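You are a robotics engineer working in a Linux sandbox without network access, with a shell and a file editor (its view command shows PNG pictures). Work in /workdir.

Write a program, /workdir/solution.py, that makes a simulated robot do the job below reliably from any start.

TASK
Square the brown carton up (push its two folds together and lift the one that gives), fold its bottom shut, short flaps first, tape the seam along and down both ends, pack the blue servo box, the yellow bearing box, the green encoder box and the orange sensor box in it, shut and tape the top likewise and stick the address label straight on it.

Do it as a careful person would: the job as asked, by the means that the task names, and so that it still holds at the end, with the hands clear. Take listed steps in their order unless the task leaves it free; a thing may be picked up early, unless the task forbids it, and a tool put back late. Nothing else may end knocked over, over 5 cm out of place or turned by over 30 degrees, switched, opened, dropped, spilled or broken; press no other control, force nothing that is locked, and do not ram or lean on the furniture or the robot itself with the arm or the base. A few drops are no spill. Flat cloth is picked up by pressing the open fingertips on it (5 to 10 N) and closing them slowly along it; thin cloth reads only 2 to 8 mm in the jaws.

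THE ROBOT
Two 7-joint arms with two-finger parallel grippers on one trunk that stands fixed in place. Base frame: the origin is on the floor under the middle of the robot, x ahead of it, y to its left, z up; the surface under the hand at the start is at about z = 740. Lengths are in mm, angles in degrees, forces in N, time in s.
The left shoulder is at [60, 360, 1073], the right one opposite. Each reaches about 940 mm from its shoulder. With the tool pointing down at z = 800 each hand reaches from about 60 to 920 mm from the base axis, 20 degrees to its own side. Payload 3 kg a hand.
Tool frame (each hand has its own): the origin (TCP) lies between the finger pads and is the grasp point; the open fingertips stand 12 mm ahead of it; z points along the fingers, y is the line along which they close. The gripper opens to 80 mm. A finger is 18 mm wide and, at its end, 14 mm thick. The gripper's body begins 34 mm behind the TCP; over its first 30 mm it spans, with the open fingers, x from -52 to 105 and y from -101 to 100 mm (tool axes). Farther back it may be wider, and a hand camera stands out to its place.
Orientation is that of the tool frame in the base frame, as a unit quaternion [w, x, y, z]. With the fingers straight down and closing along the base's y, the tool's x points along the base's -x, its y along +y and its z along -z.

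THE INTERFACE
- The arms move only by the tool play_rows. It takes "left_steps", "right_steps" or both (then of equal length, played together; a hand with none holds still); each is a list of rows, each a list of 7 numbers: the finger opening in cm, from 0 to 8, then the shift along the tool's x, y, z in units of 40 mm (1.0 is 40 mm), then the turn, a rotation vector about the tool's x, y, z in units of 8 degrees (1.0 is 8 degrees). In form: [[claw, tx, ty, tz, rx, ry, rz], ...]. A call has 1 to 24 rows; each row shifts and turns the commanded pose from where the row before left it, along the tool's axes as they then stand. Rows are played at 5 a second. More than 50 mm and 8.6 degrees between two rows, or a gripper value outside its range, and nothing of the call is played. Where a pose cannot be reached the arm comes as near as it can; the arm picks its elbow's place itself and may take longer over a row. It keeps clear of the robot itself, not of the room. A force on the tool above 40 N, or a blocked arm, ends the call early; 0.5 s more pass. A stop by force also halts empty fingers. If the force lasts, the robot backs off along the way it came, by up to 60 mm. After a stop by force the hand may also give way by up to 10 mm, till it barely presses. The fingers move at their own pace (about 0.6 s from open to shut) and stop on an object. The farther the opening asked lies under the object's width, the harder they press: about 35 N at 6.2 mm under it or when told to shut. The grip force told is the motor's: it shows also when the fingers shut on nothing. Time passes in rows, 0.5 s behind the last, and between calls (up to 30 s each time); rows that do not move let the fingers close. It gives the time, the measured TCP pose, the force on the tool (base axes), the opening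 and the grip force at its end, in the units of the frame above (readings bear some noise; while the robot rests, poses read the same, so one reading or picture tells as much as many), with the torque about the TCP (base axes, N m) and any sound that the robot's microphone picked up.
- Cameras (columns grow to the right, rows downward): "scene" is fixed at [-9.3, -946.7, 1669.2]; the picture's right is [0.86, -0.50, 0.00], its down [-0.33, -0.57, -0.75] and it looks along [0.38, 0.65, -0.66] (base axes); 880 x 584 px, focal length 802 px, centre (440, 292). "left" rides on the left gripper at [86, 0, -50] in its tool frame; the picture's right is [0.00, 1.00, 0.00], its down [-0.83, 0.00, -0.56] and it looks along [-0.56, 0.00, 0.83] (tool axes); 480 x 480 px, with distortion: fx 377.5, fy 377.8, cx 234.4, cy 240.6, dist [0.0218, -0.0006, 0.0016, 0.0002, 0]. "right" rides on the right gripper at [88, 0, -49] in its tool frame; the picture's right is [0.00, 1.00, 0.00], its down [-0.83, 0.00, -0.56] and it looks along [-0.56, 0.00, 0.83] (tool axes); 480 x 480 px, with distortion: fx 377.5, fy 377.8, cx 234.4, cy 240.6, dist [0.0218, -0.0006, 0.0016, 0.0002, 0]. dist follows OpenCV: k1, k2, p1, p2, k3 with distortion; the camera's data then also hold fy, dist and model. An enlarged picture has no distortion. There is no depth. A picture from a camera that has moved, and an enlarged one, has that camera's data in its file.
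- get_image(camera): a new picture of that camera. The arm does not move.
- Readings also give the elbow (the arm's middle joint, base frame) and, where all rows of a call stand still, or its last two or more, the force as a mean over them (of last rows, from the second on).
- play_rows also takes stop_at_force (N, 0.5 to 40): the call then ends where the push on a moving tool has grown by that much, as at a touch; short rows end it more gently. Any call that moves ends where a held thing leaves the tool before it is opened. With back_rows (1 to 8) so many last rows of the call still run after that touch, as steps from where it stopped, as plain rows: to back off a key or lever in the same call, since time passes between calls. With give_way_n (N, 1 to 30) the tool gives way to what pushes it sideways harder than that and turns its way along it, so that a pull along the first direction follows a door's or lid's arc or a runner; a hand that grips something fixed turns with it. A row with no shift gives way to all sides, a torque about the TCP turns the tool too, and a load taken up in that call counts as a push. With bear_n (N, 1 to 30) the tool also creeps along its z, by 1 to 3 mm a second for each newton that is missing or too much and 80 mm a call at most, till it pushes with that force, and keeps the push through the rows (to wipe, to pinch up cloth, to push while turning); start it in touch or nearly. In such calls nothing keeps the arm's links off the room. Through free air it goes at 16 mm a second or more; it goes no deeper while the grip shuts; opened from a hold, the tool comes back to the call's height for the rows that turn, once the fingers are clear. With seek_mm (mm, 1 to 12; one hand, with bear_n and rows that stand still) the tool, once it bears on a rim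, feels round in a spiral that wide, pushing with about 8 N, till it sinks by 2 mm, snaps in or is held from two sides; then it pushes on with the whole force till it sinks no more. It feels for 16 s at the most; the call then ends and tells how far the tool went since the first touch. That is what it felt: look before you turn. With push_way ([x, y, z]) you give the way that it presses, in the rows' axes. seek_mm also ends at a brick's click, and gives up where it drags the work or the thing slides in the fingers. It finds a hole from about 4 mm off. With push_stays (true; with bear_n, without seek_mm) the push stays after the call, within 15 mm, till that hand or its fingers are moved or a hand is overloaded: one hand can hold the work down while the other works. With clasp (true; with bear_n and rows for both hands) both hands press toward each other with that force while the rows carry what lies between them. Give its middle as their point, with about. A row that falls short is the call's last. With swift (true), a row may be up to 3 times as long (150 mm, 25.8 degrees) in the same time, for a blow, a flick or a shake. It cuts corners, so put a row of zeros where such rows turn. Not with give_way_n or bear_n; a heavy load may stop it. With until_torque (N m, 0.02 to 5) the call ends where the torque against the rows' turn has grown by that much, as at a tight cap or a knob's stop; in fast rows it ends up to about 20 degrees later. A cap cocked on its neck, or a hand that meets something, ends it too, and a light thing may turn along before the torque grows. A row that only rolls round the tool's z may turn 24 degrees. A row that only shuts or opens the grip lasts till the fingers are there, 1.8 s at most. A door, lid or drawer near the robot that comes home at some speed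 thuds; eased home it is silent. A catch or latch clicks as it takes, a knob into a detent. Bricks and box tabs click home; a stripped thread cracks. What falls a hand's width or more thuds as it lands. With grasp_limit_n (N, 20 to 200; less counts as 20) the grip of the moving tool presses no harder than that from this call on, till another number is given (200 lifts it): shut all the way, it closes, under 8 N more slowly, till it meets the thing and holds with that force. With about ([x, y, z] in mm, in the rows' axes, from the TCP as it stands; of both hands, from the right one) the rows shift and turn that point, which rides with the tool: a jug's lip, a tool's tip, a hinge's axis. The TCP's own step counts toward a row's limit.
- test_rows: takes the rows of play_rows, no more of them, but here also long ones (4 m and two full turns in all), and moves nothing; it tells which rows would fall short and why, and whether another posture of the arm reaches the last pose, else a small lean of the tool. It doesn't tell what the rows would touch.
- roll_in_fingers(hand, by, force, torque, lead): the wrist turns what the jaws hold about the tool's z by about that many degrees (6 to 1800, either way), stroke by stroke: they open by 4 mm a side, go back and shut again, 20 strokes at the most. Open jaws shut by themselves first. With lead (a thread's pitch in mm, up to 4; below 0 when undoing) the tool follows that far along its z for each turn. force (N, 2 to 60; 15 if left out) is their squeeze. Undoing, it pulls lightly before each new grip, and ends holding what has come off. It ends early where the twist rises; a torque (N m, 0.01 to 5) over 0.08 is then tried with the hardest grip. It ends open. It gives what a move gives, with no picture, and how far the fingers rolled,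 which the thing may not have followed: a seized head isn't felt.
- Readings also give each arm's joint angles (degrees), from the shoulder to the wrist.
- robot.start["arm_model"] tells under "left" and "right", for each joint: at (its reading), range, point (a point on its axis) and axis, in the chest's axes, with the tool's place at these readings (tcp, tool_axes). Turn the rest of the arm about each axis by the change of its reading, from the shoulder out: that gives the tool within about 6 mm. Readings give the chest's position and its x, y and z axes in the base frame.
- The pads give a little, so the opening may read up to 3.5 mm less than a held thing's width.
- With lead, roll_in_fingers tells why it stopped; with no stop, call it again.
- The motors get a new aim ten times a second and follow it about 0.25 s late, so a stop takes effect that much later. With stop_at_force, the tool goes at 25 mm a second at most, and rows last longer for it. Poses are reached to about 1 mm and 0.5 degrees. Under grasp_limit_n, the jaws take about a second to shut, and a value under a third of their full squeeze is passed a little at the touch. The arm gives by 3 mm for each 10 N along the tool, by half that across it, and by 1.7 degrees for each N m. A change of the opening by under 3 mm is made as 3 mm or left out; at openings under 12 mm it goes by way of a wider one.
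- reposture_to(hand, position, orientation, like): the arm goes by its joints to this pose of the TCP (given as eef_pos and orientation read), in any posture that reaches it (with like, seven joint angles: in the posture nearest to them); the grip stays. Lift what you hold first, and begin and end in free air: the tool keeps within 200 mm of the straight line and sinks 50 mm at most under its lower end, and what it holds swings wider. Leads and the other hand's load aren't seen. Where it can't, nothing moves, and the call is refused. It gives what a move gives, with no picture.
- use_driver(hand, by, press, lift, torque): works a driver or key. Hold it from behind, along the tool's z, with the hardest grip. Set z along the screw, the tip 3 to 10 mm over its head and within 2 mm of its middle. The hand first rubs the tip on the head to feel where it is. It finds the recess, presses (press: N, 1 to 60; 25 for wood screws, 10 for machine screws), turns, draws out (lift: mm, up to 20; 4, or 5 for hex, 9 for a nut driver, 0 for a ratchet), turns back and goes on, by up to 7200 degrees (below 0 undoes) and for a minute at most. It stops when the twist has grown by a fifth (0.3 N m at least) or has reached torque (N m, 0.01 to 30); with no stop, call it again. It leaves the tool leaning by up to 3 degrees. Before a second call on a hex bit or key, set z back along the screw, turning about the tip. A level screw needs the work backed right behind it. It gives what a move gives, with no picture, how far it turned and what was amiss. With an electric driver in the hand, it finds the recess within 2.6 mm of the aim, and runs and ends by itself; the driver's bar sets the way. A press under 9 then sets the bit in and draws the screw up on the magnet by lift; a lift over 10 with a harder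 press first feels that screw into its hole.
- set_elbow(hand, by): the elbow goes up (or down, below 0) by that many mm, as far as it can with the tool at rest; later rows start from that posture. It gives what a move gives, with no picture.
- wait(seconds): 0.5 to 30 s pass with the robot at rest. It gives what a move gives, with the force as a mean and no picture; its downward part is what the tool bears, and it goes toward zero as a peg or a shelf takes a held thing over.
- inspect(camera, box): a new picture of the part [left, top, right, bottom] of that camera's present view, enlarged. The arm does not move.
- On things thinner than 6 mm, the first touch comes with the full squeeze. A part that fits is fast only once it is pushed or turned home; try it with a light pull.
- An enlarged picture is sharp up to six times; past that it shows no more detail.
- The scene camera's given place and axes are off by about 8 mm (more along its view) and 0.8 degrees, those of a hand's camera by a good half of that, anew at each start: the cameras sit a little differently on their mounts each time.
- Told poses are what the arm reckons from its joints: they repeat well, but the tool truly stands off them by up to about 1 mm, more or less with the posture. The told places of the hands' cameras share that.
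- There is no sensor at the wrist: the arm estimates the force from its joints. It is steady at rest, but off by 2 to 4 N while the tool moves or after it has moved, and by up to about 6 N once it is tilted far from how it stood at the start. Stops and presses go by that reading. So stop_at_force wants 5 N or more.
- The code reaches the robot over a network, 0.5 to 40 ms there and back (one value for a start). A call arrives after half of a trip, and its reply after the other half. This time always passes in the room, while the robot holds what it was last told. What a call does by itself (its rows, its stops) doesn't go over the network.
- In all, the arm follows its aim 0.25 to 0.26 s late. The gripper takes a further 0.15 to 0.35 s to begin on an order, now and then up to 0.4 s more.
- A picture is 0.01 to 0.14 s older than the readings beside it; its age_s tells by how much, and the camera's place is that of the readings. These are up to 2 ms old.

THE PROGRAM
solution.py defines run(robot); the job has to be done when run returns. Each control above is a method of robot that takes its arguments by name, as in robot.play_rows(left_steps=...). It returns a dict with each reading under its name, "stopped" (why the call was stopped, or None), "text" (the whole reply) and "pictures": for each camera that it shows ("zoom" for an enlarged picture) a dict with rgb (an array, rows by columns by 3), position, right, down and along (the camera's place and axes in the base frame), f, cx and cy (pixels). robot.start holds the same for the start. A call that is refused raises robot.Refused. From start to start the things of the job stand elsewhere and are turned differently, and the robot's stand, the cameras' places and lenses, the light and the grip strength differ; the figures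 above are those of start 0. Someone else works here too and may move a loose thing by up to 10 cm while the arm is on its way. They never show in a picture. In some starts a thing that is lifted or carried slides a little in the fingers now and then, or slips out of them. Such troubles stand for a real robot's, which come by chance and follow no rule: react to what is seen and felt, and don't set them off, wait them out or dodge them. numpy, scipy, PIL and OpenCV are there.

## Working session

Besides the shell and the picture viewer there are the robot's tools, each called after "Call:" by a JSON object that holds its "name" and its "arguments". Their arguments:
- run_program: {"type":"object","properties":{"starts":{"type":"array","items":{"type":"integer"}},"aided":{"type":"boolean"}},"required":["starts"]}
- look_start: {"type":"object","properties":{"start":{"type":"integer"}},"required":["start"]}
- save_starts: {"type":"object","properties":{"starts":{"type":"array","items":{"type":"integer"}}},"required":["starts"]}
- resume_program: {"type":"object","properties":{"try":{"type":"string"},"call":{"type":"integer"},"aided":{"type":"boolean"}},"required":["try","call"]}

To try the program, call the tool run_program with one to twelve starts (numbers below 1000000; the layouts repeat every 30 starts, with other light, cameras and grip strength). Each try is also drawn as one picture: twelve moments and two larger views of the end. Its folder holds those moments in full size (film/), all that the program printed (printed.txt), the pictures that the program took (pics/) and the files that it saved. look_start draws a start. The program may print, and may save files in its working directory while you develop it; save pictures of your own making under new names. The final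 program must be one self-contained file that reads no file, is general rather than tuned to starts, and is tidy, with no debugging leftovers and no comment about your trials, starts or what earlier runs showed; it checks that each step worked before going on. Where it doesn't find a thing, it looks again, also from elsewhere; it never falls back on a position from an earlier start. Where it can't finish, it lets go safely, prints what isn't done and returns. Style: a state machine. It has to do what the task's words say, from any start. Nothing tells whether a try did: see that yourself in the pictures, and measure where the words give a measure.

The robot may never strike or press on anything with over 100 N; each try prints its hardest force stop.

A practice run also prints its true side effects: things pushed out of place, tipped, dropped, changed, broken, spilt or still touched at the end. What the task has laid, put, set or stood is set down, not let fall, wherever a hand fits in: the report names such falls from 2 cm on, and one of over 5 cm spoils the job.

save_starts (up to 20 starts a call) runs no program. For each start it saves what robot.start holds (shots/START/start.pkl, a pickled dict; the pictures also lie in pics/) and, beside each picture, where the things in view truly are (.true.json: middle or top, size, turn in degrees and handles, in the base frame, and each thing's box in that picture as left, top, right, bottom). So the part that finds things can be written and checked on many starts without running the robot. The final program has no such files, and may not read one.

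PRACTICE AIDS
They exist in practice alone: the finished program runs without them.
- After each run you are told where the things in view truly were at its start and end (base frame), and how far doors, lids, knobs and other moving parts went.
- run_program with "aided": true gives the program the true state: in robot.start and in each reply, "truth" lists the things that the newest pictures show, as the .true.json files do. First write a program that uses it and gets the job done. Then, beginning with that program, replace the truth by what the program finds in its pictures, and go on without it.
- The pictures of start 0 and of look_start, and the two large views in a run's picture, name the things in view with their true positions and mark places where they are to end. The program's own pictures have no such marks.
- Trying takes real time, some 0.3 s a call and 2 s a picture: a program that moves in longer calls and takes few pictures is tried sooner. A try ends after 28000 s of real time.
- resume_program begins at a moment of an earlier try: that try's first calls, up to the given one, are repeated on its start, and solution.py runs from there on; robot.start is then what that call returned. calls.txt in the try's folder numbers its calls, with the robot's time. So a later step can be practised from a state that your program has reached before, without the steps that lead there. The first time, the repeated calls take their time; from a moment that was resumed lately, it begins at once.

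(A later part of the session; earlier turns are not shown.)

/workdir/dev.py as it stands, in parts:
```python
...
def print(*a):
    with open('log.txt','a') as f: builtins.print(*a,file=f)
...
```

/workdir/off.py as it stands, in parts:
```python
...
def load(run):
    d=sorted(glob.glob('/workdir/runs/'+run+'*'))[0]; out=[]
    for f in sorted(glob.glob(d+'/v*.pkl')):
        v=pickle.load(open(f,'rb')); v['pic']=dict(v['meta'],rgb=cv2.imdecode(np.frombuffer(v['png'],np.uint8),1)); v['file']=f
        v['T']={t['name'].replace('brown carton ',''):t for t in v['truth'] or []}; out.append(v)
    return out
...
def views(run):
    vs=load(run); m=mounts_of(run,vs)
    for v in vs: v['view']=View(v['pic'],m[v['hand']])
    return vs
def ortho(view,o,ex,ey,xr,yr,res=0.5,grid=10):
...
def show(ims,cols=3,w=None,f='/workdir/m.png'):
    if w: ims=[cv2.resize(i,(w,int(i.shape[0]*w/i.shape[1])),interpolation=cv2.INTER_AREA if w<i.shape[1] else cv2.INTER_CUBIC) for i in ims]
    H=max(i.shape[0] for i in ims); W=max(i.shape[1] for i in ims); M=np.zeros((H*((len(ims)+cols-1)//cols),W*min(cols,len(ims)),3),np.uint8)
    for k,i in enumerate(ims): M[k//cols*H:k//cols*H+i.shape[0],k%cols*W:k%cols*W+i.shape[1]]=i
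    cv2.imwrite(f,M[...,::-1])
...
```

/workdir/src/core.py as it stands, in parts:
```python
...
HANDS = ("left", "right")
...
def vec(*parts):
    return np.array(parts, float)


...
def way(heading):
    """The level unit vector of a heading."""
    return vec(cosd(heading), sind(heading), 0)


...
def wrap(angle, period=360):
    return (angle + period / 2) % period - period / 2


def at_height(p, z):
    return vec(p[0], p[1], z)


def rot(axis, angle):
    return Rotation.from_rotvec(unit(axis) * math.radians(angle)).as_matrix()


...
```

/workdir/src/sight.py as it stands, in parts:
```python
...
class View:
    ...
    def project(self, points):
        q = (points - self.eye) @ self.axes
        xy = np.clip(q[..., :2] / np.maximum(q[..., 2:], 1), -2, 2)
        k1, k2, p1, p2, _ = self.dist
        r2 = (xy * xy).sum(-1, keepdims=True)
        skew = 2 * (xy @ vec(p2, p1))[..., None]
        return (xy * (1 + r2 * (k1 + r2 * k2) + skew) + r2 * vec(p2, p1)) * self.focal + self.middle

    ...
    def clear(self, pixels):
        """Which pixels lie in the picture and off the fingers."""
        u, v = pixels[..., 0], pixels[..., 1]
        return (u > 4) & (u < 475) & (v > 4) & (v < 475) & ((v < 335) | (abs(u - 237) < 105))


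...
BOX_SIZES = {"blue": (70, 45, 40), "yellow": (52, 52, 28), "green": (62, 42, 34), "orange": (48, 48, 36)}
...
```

```bash
cd /workdir && ls shots/3 shots/3/pics; python3 - <<'EOF'
import json,glob
t=json.load(open(sorted(glob.glob('/workdir/shots/3/pics/*left*.true.json'))[0]))
for x in (t if isinstance(t,list) else t['things']): print(x)
EOF
python3 - <<'EOF'
from off import *
ims=[]
for s in range(0,30,2):
    st=pickle.load(open('/workdir/shots/%d/start.pkl'%s,'rb')); ims.append(np.rot90(st['pictures']['left']['rgb'],2).copy())
show(ims,5,300)
EOF
```

```text
shots/3:
pics
start.pkl

shots/3/pics:
000_left.json
000_left.png
000_left.true.json
000_right.json
000_right.png
000_right.true.json
000_scene.json
000_scene.png
000_scene.true.json
{'name': 'blue servo box', 'centre': [427.0, 158.0, 769.0], 'size': [70.0, 45.0, 40.0], 'yaw': -92.0, 'tilt': 0, 'foot_top_z': [749.0, 789.0]}
{'name': 'brown carton inside', 'top': [424.0, -148.0, 823.0], 'size': [208.0, 148.0], 'yaw': -76.0}
{'name': 'yellow bearing box', 'centre': [423.0, 63.0, 763.0], 'size': [52.0, 52.0, 28.0], 'yaw': -92.0, 'tilt': 0, 'foot_top_z': [749.0, 777.0]}
{'name': 'green encoder box', 'centre': [341.0, 162.0, 766.0], 'size': [62.0, 42.0, 34.0], 'yaw': -92.0, 'tilt': 0, 'foot_top_z': [749.0, 783.0]}
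{'name': 'orange sensor box', 'centre': [338.0, 67.0, 767.0], 'size': [48.0, 48.0, 36.0], 'yaw': -92.0, 'tilt': 0, 'foot_top_z': [749.0, 785.0]}
{'name': 'address label', 'centre': [533.0, 117.0, 815.0], 'size': [50.0, 75.0, 0.0], 'yaw': -97.0, 'tilt': 0, 'foot_top_z': [815.0, 816.0], 'box': [155, -6, 226, 67]}
{'name': 'brown carton back wall', 'centre': [506.0, -292.0, 751.0], 'moves': 'turns', 'axis': [-0.97, -0.24, 0.0], 'pivot': [532.0, -399.0, 749.0], 'now': 178.0, 'shut_open': [90.0, 0.0]}
{'name': 'brown carton right wall', 'centre': [513.0, -322.0, 745.0], 'moves': 'turns', 'axis': [-0.97, -0.24, 0.0], 'pivot': [494.0, -244.0, 743.0], 'now': 2.0, 'shut_open': [90.0, 0.0]}
{'name': 'brown carton back bottom flap', 'centre': [417.0, -315.0, 751.0], 'handles': [[394.0, -357.0, 751.0]], 'moves': 'turns', 'axis': [0.24, -0.97, 0.0], 'pivot': [457.0, -305.0, 751.0], 'now': 0.0, 'shut_open': [90.0, 0.0]}
{'name': 'brown carton back top flap', 'centre': [594.0, -270.0, 751.0], 'handles': [[626.0, -263.0, 751.0]], 'moves': 'turns', 'axis': [-0.24, 0.97, 0.0], 'pivot': [555.0, -280.0, 751.0], 'now': 0.0, 'shut_open': [90.0, 0.0]}
{'name': 'brown carton right bottom flap', 'centre': [428.0, -343.0, 745.0], 'handles': [[391.0, -326.0, 744.0]], 'moves': 'turns', 'axis': [-0.24, 0.97, -0.03], 'pivot': [468.0, -333.0, 745.0], 'now': -0.0, 'shut_open': [90.0, 0.0]}
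{'name': 'brown carton right top flap', 'centre': [598.0, -301.0, 745.0], 'handles': [[629.0, -293.0, 745.0]], 'moves': 'turns', 'axis': [0.24, -0.97, 0.03], 'pivot': [558.0, -310.0, 745.0], 'now': -0.0, 'shut_open': [90.0, 0.0]}
{'name': 'label feeder', 'centre': [578.0, 112.0, 777.0], 'size': [120.0, 118.0, 75.0], 'yaw': -97.0, 'tilt': 0, 'foot_top_z': [740.0, 815.0], 'box': [107, -7, 272, 151]}
{'name': 'brown carton left wall', 'centre': [460.0, -108.0, 748.0], 'moves': 'turns', 'axis': [-0.97, -0.24, 0.0], 'pivot': [479.0, -186.0, 749.0], 'now': 2.0, 'shut_open': [90.0, 0.0]}
{'name': 'brown carton front bottom flap', 'centre': [378.0, -160.0, 742.0], 'handles': [[338.0, -133.0, 742.0]], 'moves': 'turns', 'axis': [-0.24, 0.97, 0.0], 'pivot': [418.0, -150.0, 742.0], 'now': 0.0, 'shut_open': [90.0, 0.0]}
{'name': 'brown carton front top flap', 'centre': [556.0, -115.0, 742.0], 'handles': [[587.0, -107.0, 742.0]], 'moves': 'turns', 'axis': [0.24, -0.97, 0.0], 'pivot': [516.0, -125.0, 742.0], 'now': 0.0, 'shut_open': [90.0, 0.0], 'box': [-15, -8, 73, 74]}
```

View /workdir/m.png

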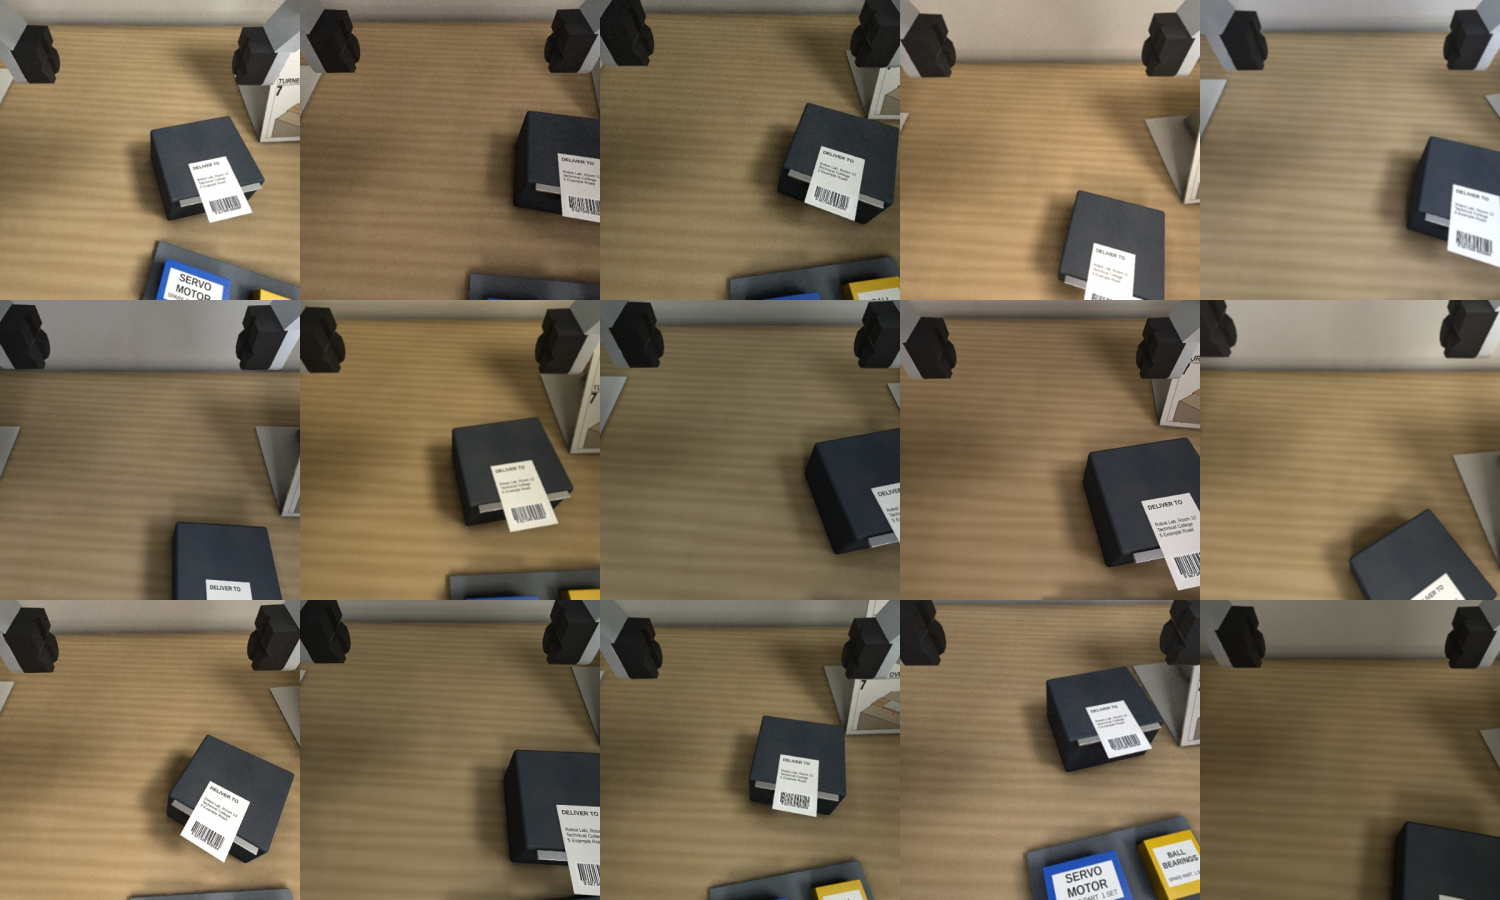

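```bash
cd /workdir && cat > cs.py <<'EOF'
from off import *
import colorsys
def samp(v,P):
    uv=v.project(P); ok=v.clear(uv)
    return v.rgb[np.rint(uv[ok,1]).astype(int),np.rint(uv[ok,0]).astype(int)].astype(float)
REF=vec(1.25,1,.68)
for run in ['050_start16','050_start2','050_start3','055_start1','057_start4','057_start5','057_start6','057_start7','057_start8','057_start9']:
    vs=views(run)
    for hand in HANDS:
        cv=[v for v in vs if v['hand']==hand and v['tag']=='calib']
        px=np.concatenate([v['view'].rgb[:335:4,::4].reshape(-1,3) for v in cv]).astype(float)+1
        med=np.median(px/px[:,1:2],0); gain=REF/med
        out='%s %s med %s L%d '%(run,hand[0],np.round(med*100).astype(int),np.median(px[:,1]))
        def hsv(c):
            c=np.clip(c*gain,0,None)[None].astype(np.float32); h=cv2.cvtColor(c,cv2.COLOR_RGB2HSV)[0]; h[:,0]=wrap(h[:,0]-90)+90
            return 'h%d..%d s%d..%d'%(*np.percentile(h[:,0],[5,95]),*np.percentile(h[:,1]*100,[10,90]))
        for name,size in BOX_SIZES.items():
            S=[]
            for v in cv:
                t=[t for n,t in v['T'].items() if n.startswith(name)]
                if not t: continue
                t=t[0]; R=rot(Z,t['yaw']); a,b,c=np.array(size)/2
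                P=np.array([vec(*t['centre'])+R@vec(x*(a-2.5),y*(b-2.5),c) for x in np.linspace(-1,1,9) for y in np.linspace(-1,1,9) if max(abs(x),abs(y))==1])
                S.append(samp(v['view'],P))
            if S: out+='| %s %s'%(name[0],hsv(np.concatenate(S)))
        print(out)
EOF
python3 cs.py
```

```text
050_start16 l med [120 100  75] L107 | b h217..231 s38..76| y h42..46 s24..90| g h121..131 s41..69| o h20..23 s60..88
050_start16 r med [119 100  74] L94 | b h-16..221 s21..78| y h39..43 s52..92| g h57..130 s37..71| o h18..23 s56..92
050_start2 l med [120 100  75] L110 | b h216..222 s53..77| y h35..45 s17..91| g h120..132 s49..71| o h21..24 s46..88
050_start2 r med [118 100  74] L104 | b h217..222 s62..77| y h40..44 s69..92| g h108..131 s52..72| o h20..23 s73..91
050_start3 l med [115 100  75] L114 | b h216..223 s46..75| y h38..44 s24..90| g h122..131 s47..68| o h20..24 s51..85
050_start3 r med [115 100  71] L92 | b h216..221 s65..79| y h39..43 s58..94| g h106..131 s49..71| o h19..23 s57..88Traceback (most recent call last):
  File "/workdir/cs.py", line 11, in <module>
    px=np.concatenate([v['view'].rgb[:335:4,::4].reshape(-1,3) for v in cv]).astype(float)+1
       ~~~~~~~~~~~~~~^^^^^^^^^^^^^^^^^^^^^^^^^^^^^^^^^^^^^^^^^^^^^^^^^^^^^^^
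ValueError: need at least one array to concatenate
```

```bash
cd /workdir && sed -i "s/'055_start1'/'052_start1'/; s/'050_start16','050_start2','050_start3',//" cs.py && python3 cs.py; python3 - <<'EOF'
from off import *
ims=[]
for r in ['052_start1','057_start4','057_start8','057_start9']:
    vs=views(r); ims+=[np.rot90(vs[i]['view'].rgb,2).copy() for i in (0,1,4,6)]
show(ims,4,330)
EOF
```

```text
052_start1 l med [118 100  74] L122 | b h216..221 s62..77| y h39..47 s22..92| g h126..131 s57..74| o h22..24 s60..92
052_start1 r med [118 100  71] L89 | b h217..222 s63..79| y h40..44 s75..95| g h114..131 s62..76| o h21..23 s81..95
057_start4 l med [113 100  74] L112 | b h216..222 s52..78| y h29..43 s22..92| g h124..132 s51..68| o h19..23 s54..89
057_start4 r med [121 100  69] L100 | b h218..232 s46..76| y h39..43 s71..91| g h101..129 s53..69| o h19..23 s66..90
057_start5 l med [117 100  75] L100 | b h216..222 s54..79| y h38..44 s22..92| g h123..132 s45..74| o h20..24 s54..89
057_start5 r med [116 100  75] L88 | b h217..230 s63..79| y h39..43 s68..92| g h107..131 s45..73| o h18..23 s58..91
057_start6 l med [120 100  74] L142 | b h40..223 s31..73| y h41..48 s16..87| g h120..130 s42..66| o h21..26 s54..83
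057_start6 r med [120 100  74] L106 | b h216..226 s31..76| y h40..45 s45..91| g h116..129 s38..69| o h19..24 s58..90
057_start7 l med [111 100  78] L131 | b h215..221 s50..76| y h32..44 s35..90| g h122..132 s44..71| o h20..27 s29..90
057_start7 r med [110 100  76] L104 | b h216..231 s43..77| y h40..43 s69..91| g h115..131 s50..74| o h19..23 s72..94
057_start8 l med [112 100  82] L131 | b h215..221 s42..74| y h36..44 s27..88| g h114..132 s26..67| o h20..23 s50..85
057_start8 r med [112 100  81] L120 | b h215..223 s42..75| y h39..44 s61..91| g h106..132 s20..69| o h18..23 s47..91
057_start9 l med [114 100  73] L106 | b h216..221 s60..77| y h40..43 s37..92| g h124..131 s52..73| o h20..27 s39..90
057_start9 r med [119 100  70] L92 | b h217..220 s69..78| y h40..43 s79..94| g h124..130 s57..75| o h19..23 s75..95
```

View /workdir/m.png

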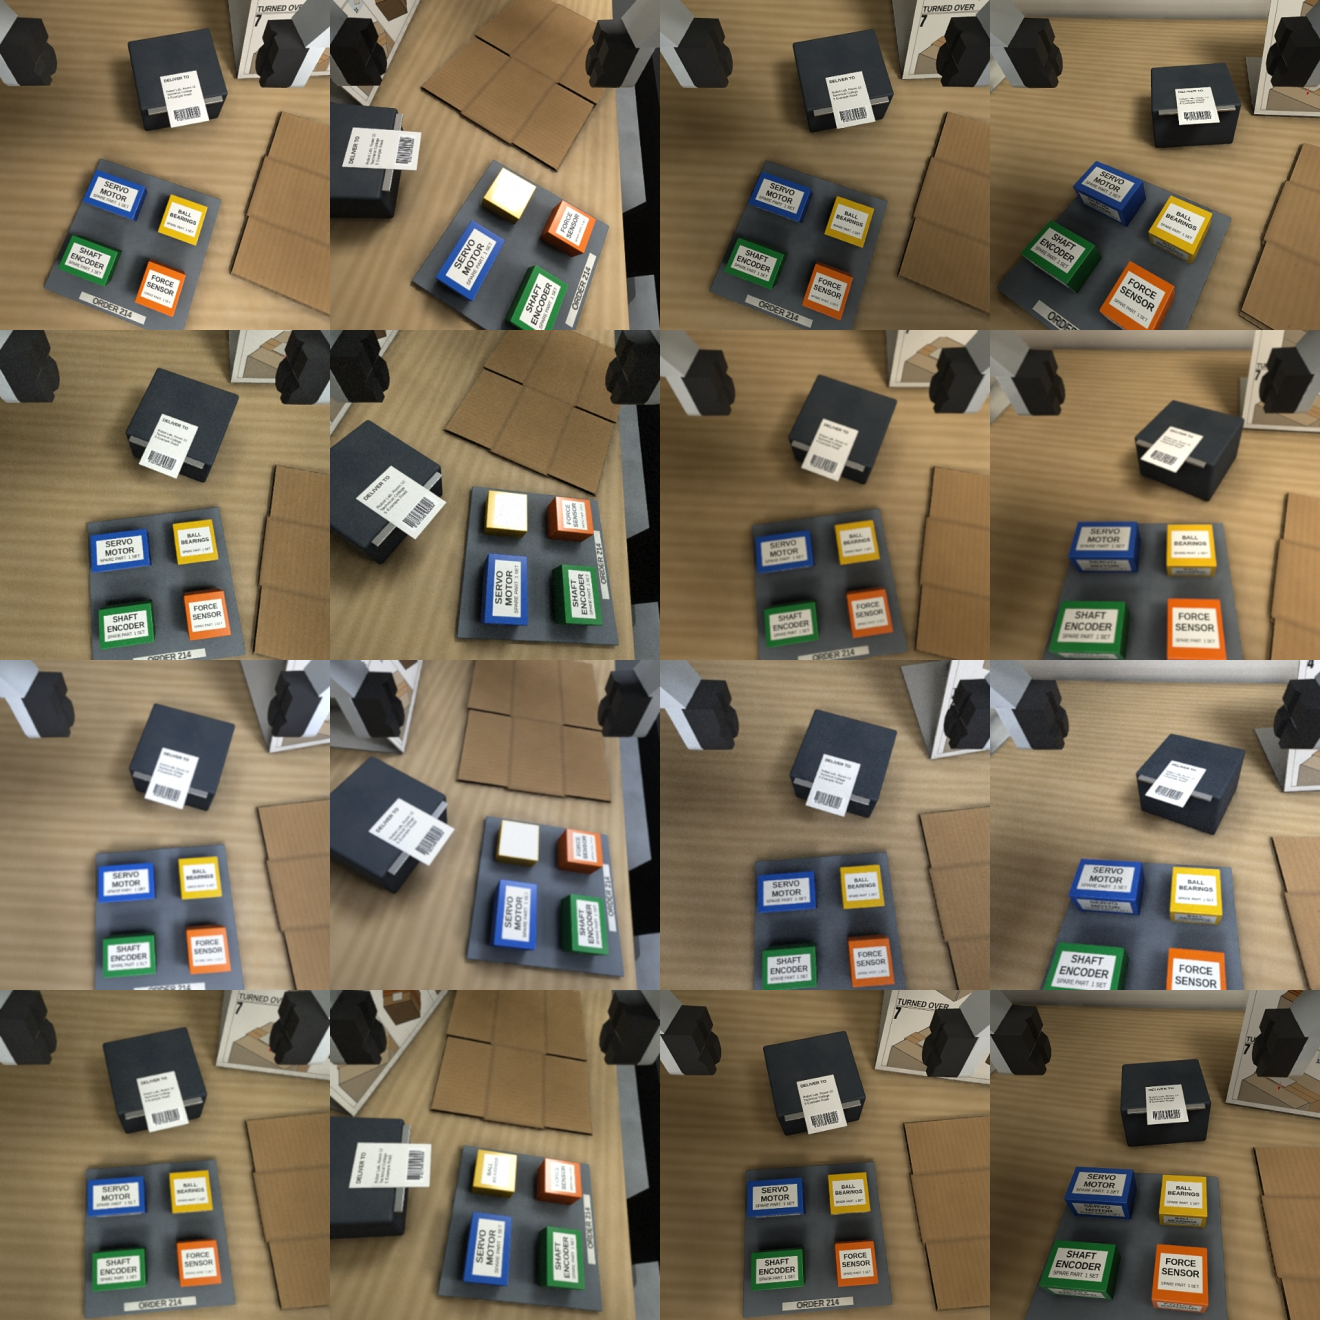

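```bash
cd /workdir && cat > cs2.py <<'EOF'
from off import *
REF=vec(1.24,1,.66)
def gain_of(vs):
    px=np.concatenate([v.rgb[::4,::4].reshape(-1,3) for v in vs]).astype(float)+1
    ch=px/px[:,1:2]; wood=(ch[:,0]>1.02)&(ch[:,2]<.92)&(ch[:,2]>.4)&(px[:,1]>50)
    return REF/np.median(ch[wood],0),wood.mean()
if __name__=='__main__':
  ims=[]
  for run,idx in (('057_start6',[25,38,43,49]),('057_start4',[23,36,38,39]),('057_start8',[23,36,38,39]),('057_start7',[23,36,38,39]),('055_start1',[])):
    vs=views(run)
    if not idx: continue
    G={h:gain_of([v['view'] for v in vs if v['hand']==h and v['tag']=='calib']) for h in HANDS}; print(run,{h:(np.round(G[h][0]*100),round(G[h][1],2)) for h in G})
    for i in idx:
        v=vs[i-1]; c=cv2.GaussianBlur(v['view'].rgb.astype(np.float32),(0,0),1)*G[v['hand']][0].astype(np.float32)
        h,s,val=cv2.split(cv2.cvtColor(c,cv2.COLOR_RGB2HSV)); im=(v['view'].rgb*.35).astype(np.uint8)
        for (hue,w,smin,col) in ((219,14,.5,(0,0,255)),(125,25,.35,(0,255,0)),(42,7,.68,(255,255,0)),(20,5,.68,(255,128,0)),(1,10,.5,(255,0,0))):
            im[(abs(wrap(h-hue))<w)&(s>smin)&(val>35)]=col
        ims.append(np.rot90(im,2).copy())
  show(ims,4,330)
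EOF
python3 cs2.py
```

```text
057_start6 {'left': (array([102., 100.,  93.]), np.float64(0.61)), 'right': (array([102., 100.,  92.]), np.float64(0.61))}
057_start4 {'left': (array([108., 100.,  93.]), np.float64(0.59)), 'right': (array([101., 100.,  98.]), np.float64(0.68))}
057_start8 {'left': (array([109., 100.,  83.]), np.float64(0.58)), 'right': (array([108., 100.,  84.]), np.float64(0.58))}
057_start7 {'left': (array([110., 100.,  88.]), np.float64(0.58)), 'right': (array([111., 100.,  89.]), np.float64(0.58))}
```

View /workdir/m.png

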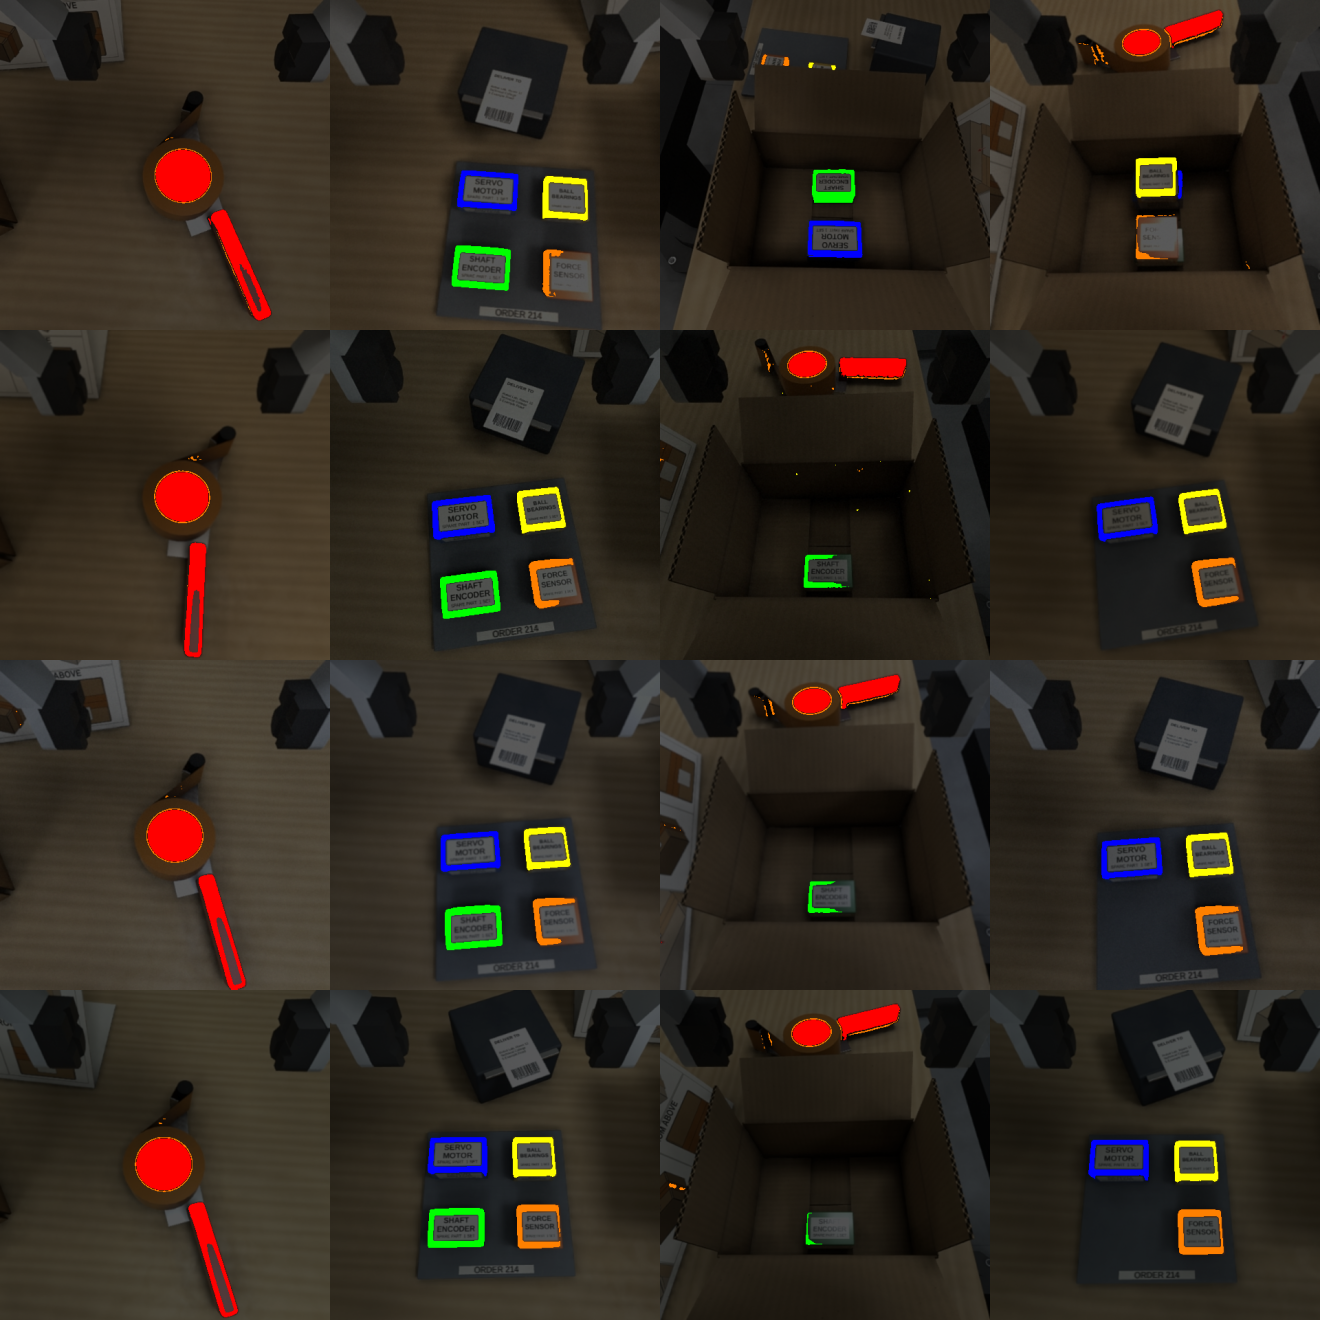

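```bash
cd /workdir && python3 - <<'EOF'
from off import *
vs=views('057_start6'); ims=[]
v=vs[24]; g=v['T']['red tape gun']; print(g)
h=g['yaw']; o=vec(*g['centre'])-93.5*way(h)-17.5*way(h+90)
for z in (783,796): ims.append(ortho(v['view'],at_height(o,z),way(h),way(h+90),(-80,260),(-60,90),res=.4))
v=vs[37]
row=[]
for n,s in BOX_SIZES.items():
    t=[t for k,t in v['T'].items() if k.startswith(n)][0]; h=t['yaw']
    row.append(ortho(v['view'],vec(*t['centre'])+Z*s[2]/2,way(h),way(h+90),(-42,42),(-42,42),res=.2))
ims.append(np.hstack(row[:2])); ims.append(np.hstack(row[2:]))
show(ims,2)
EOF
```

```text
{'name': 'red tape gun', 'centre': [436.0, -563.0, 769.0], 'size': [307.0, 125.0, 58.0], 'yaw': 21.0, 'tilt': 0, 'foot_top_z': [740.0, 798.0], 'handles': [[355.0, -613.0, 769.0]]}
```

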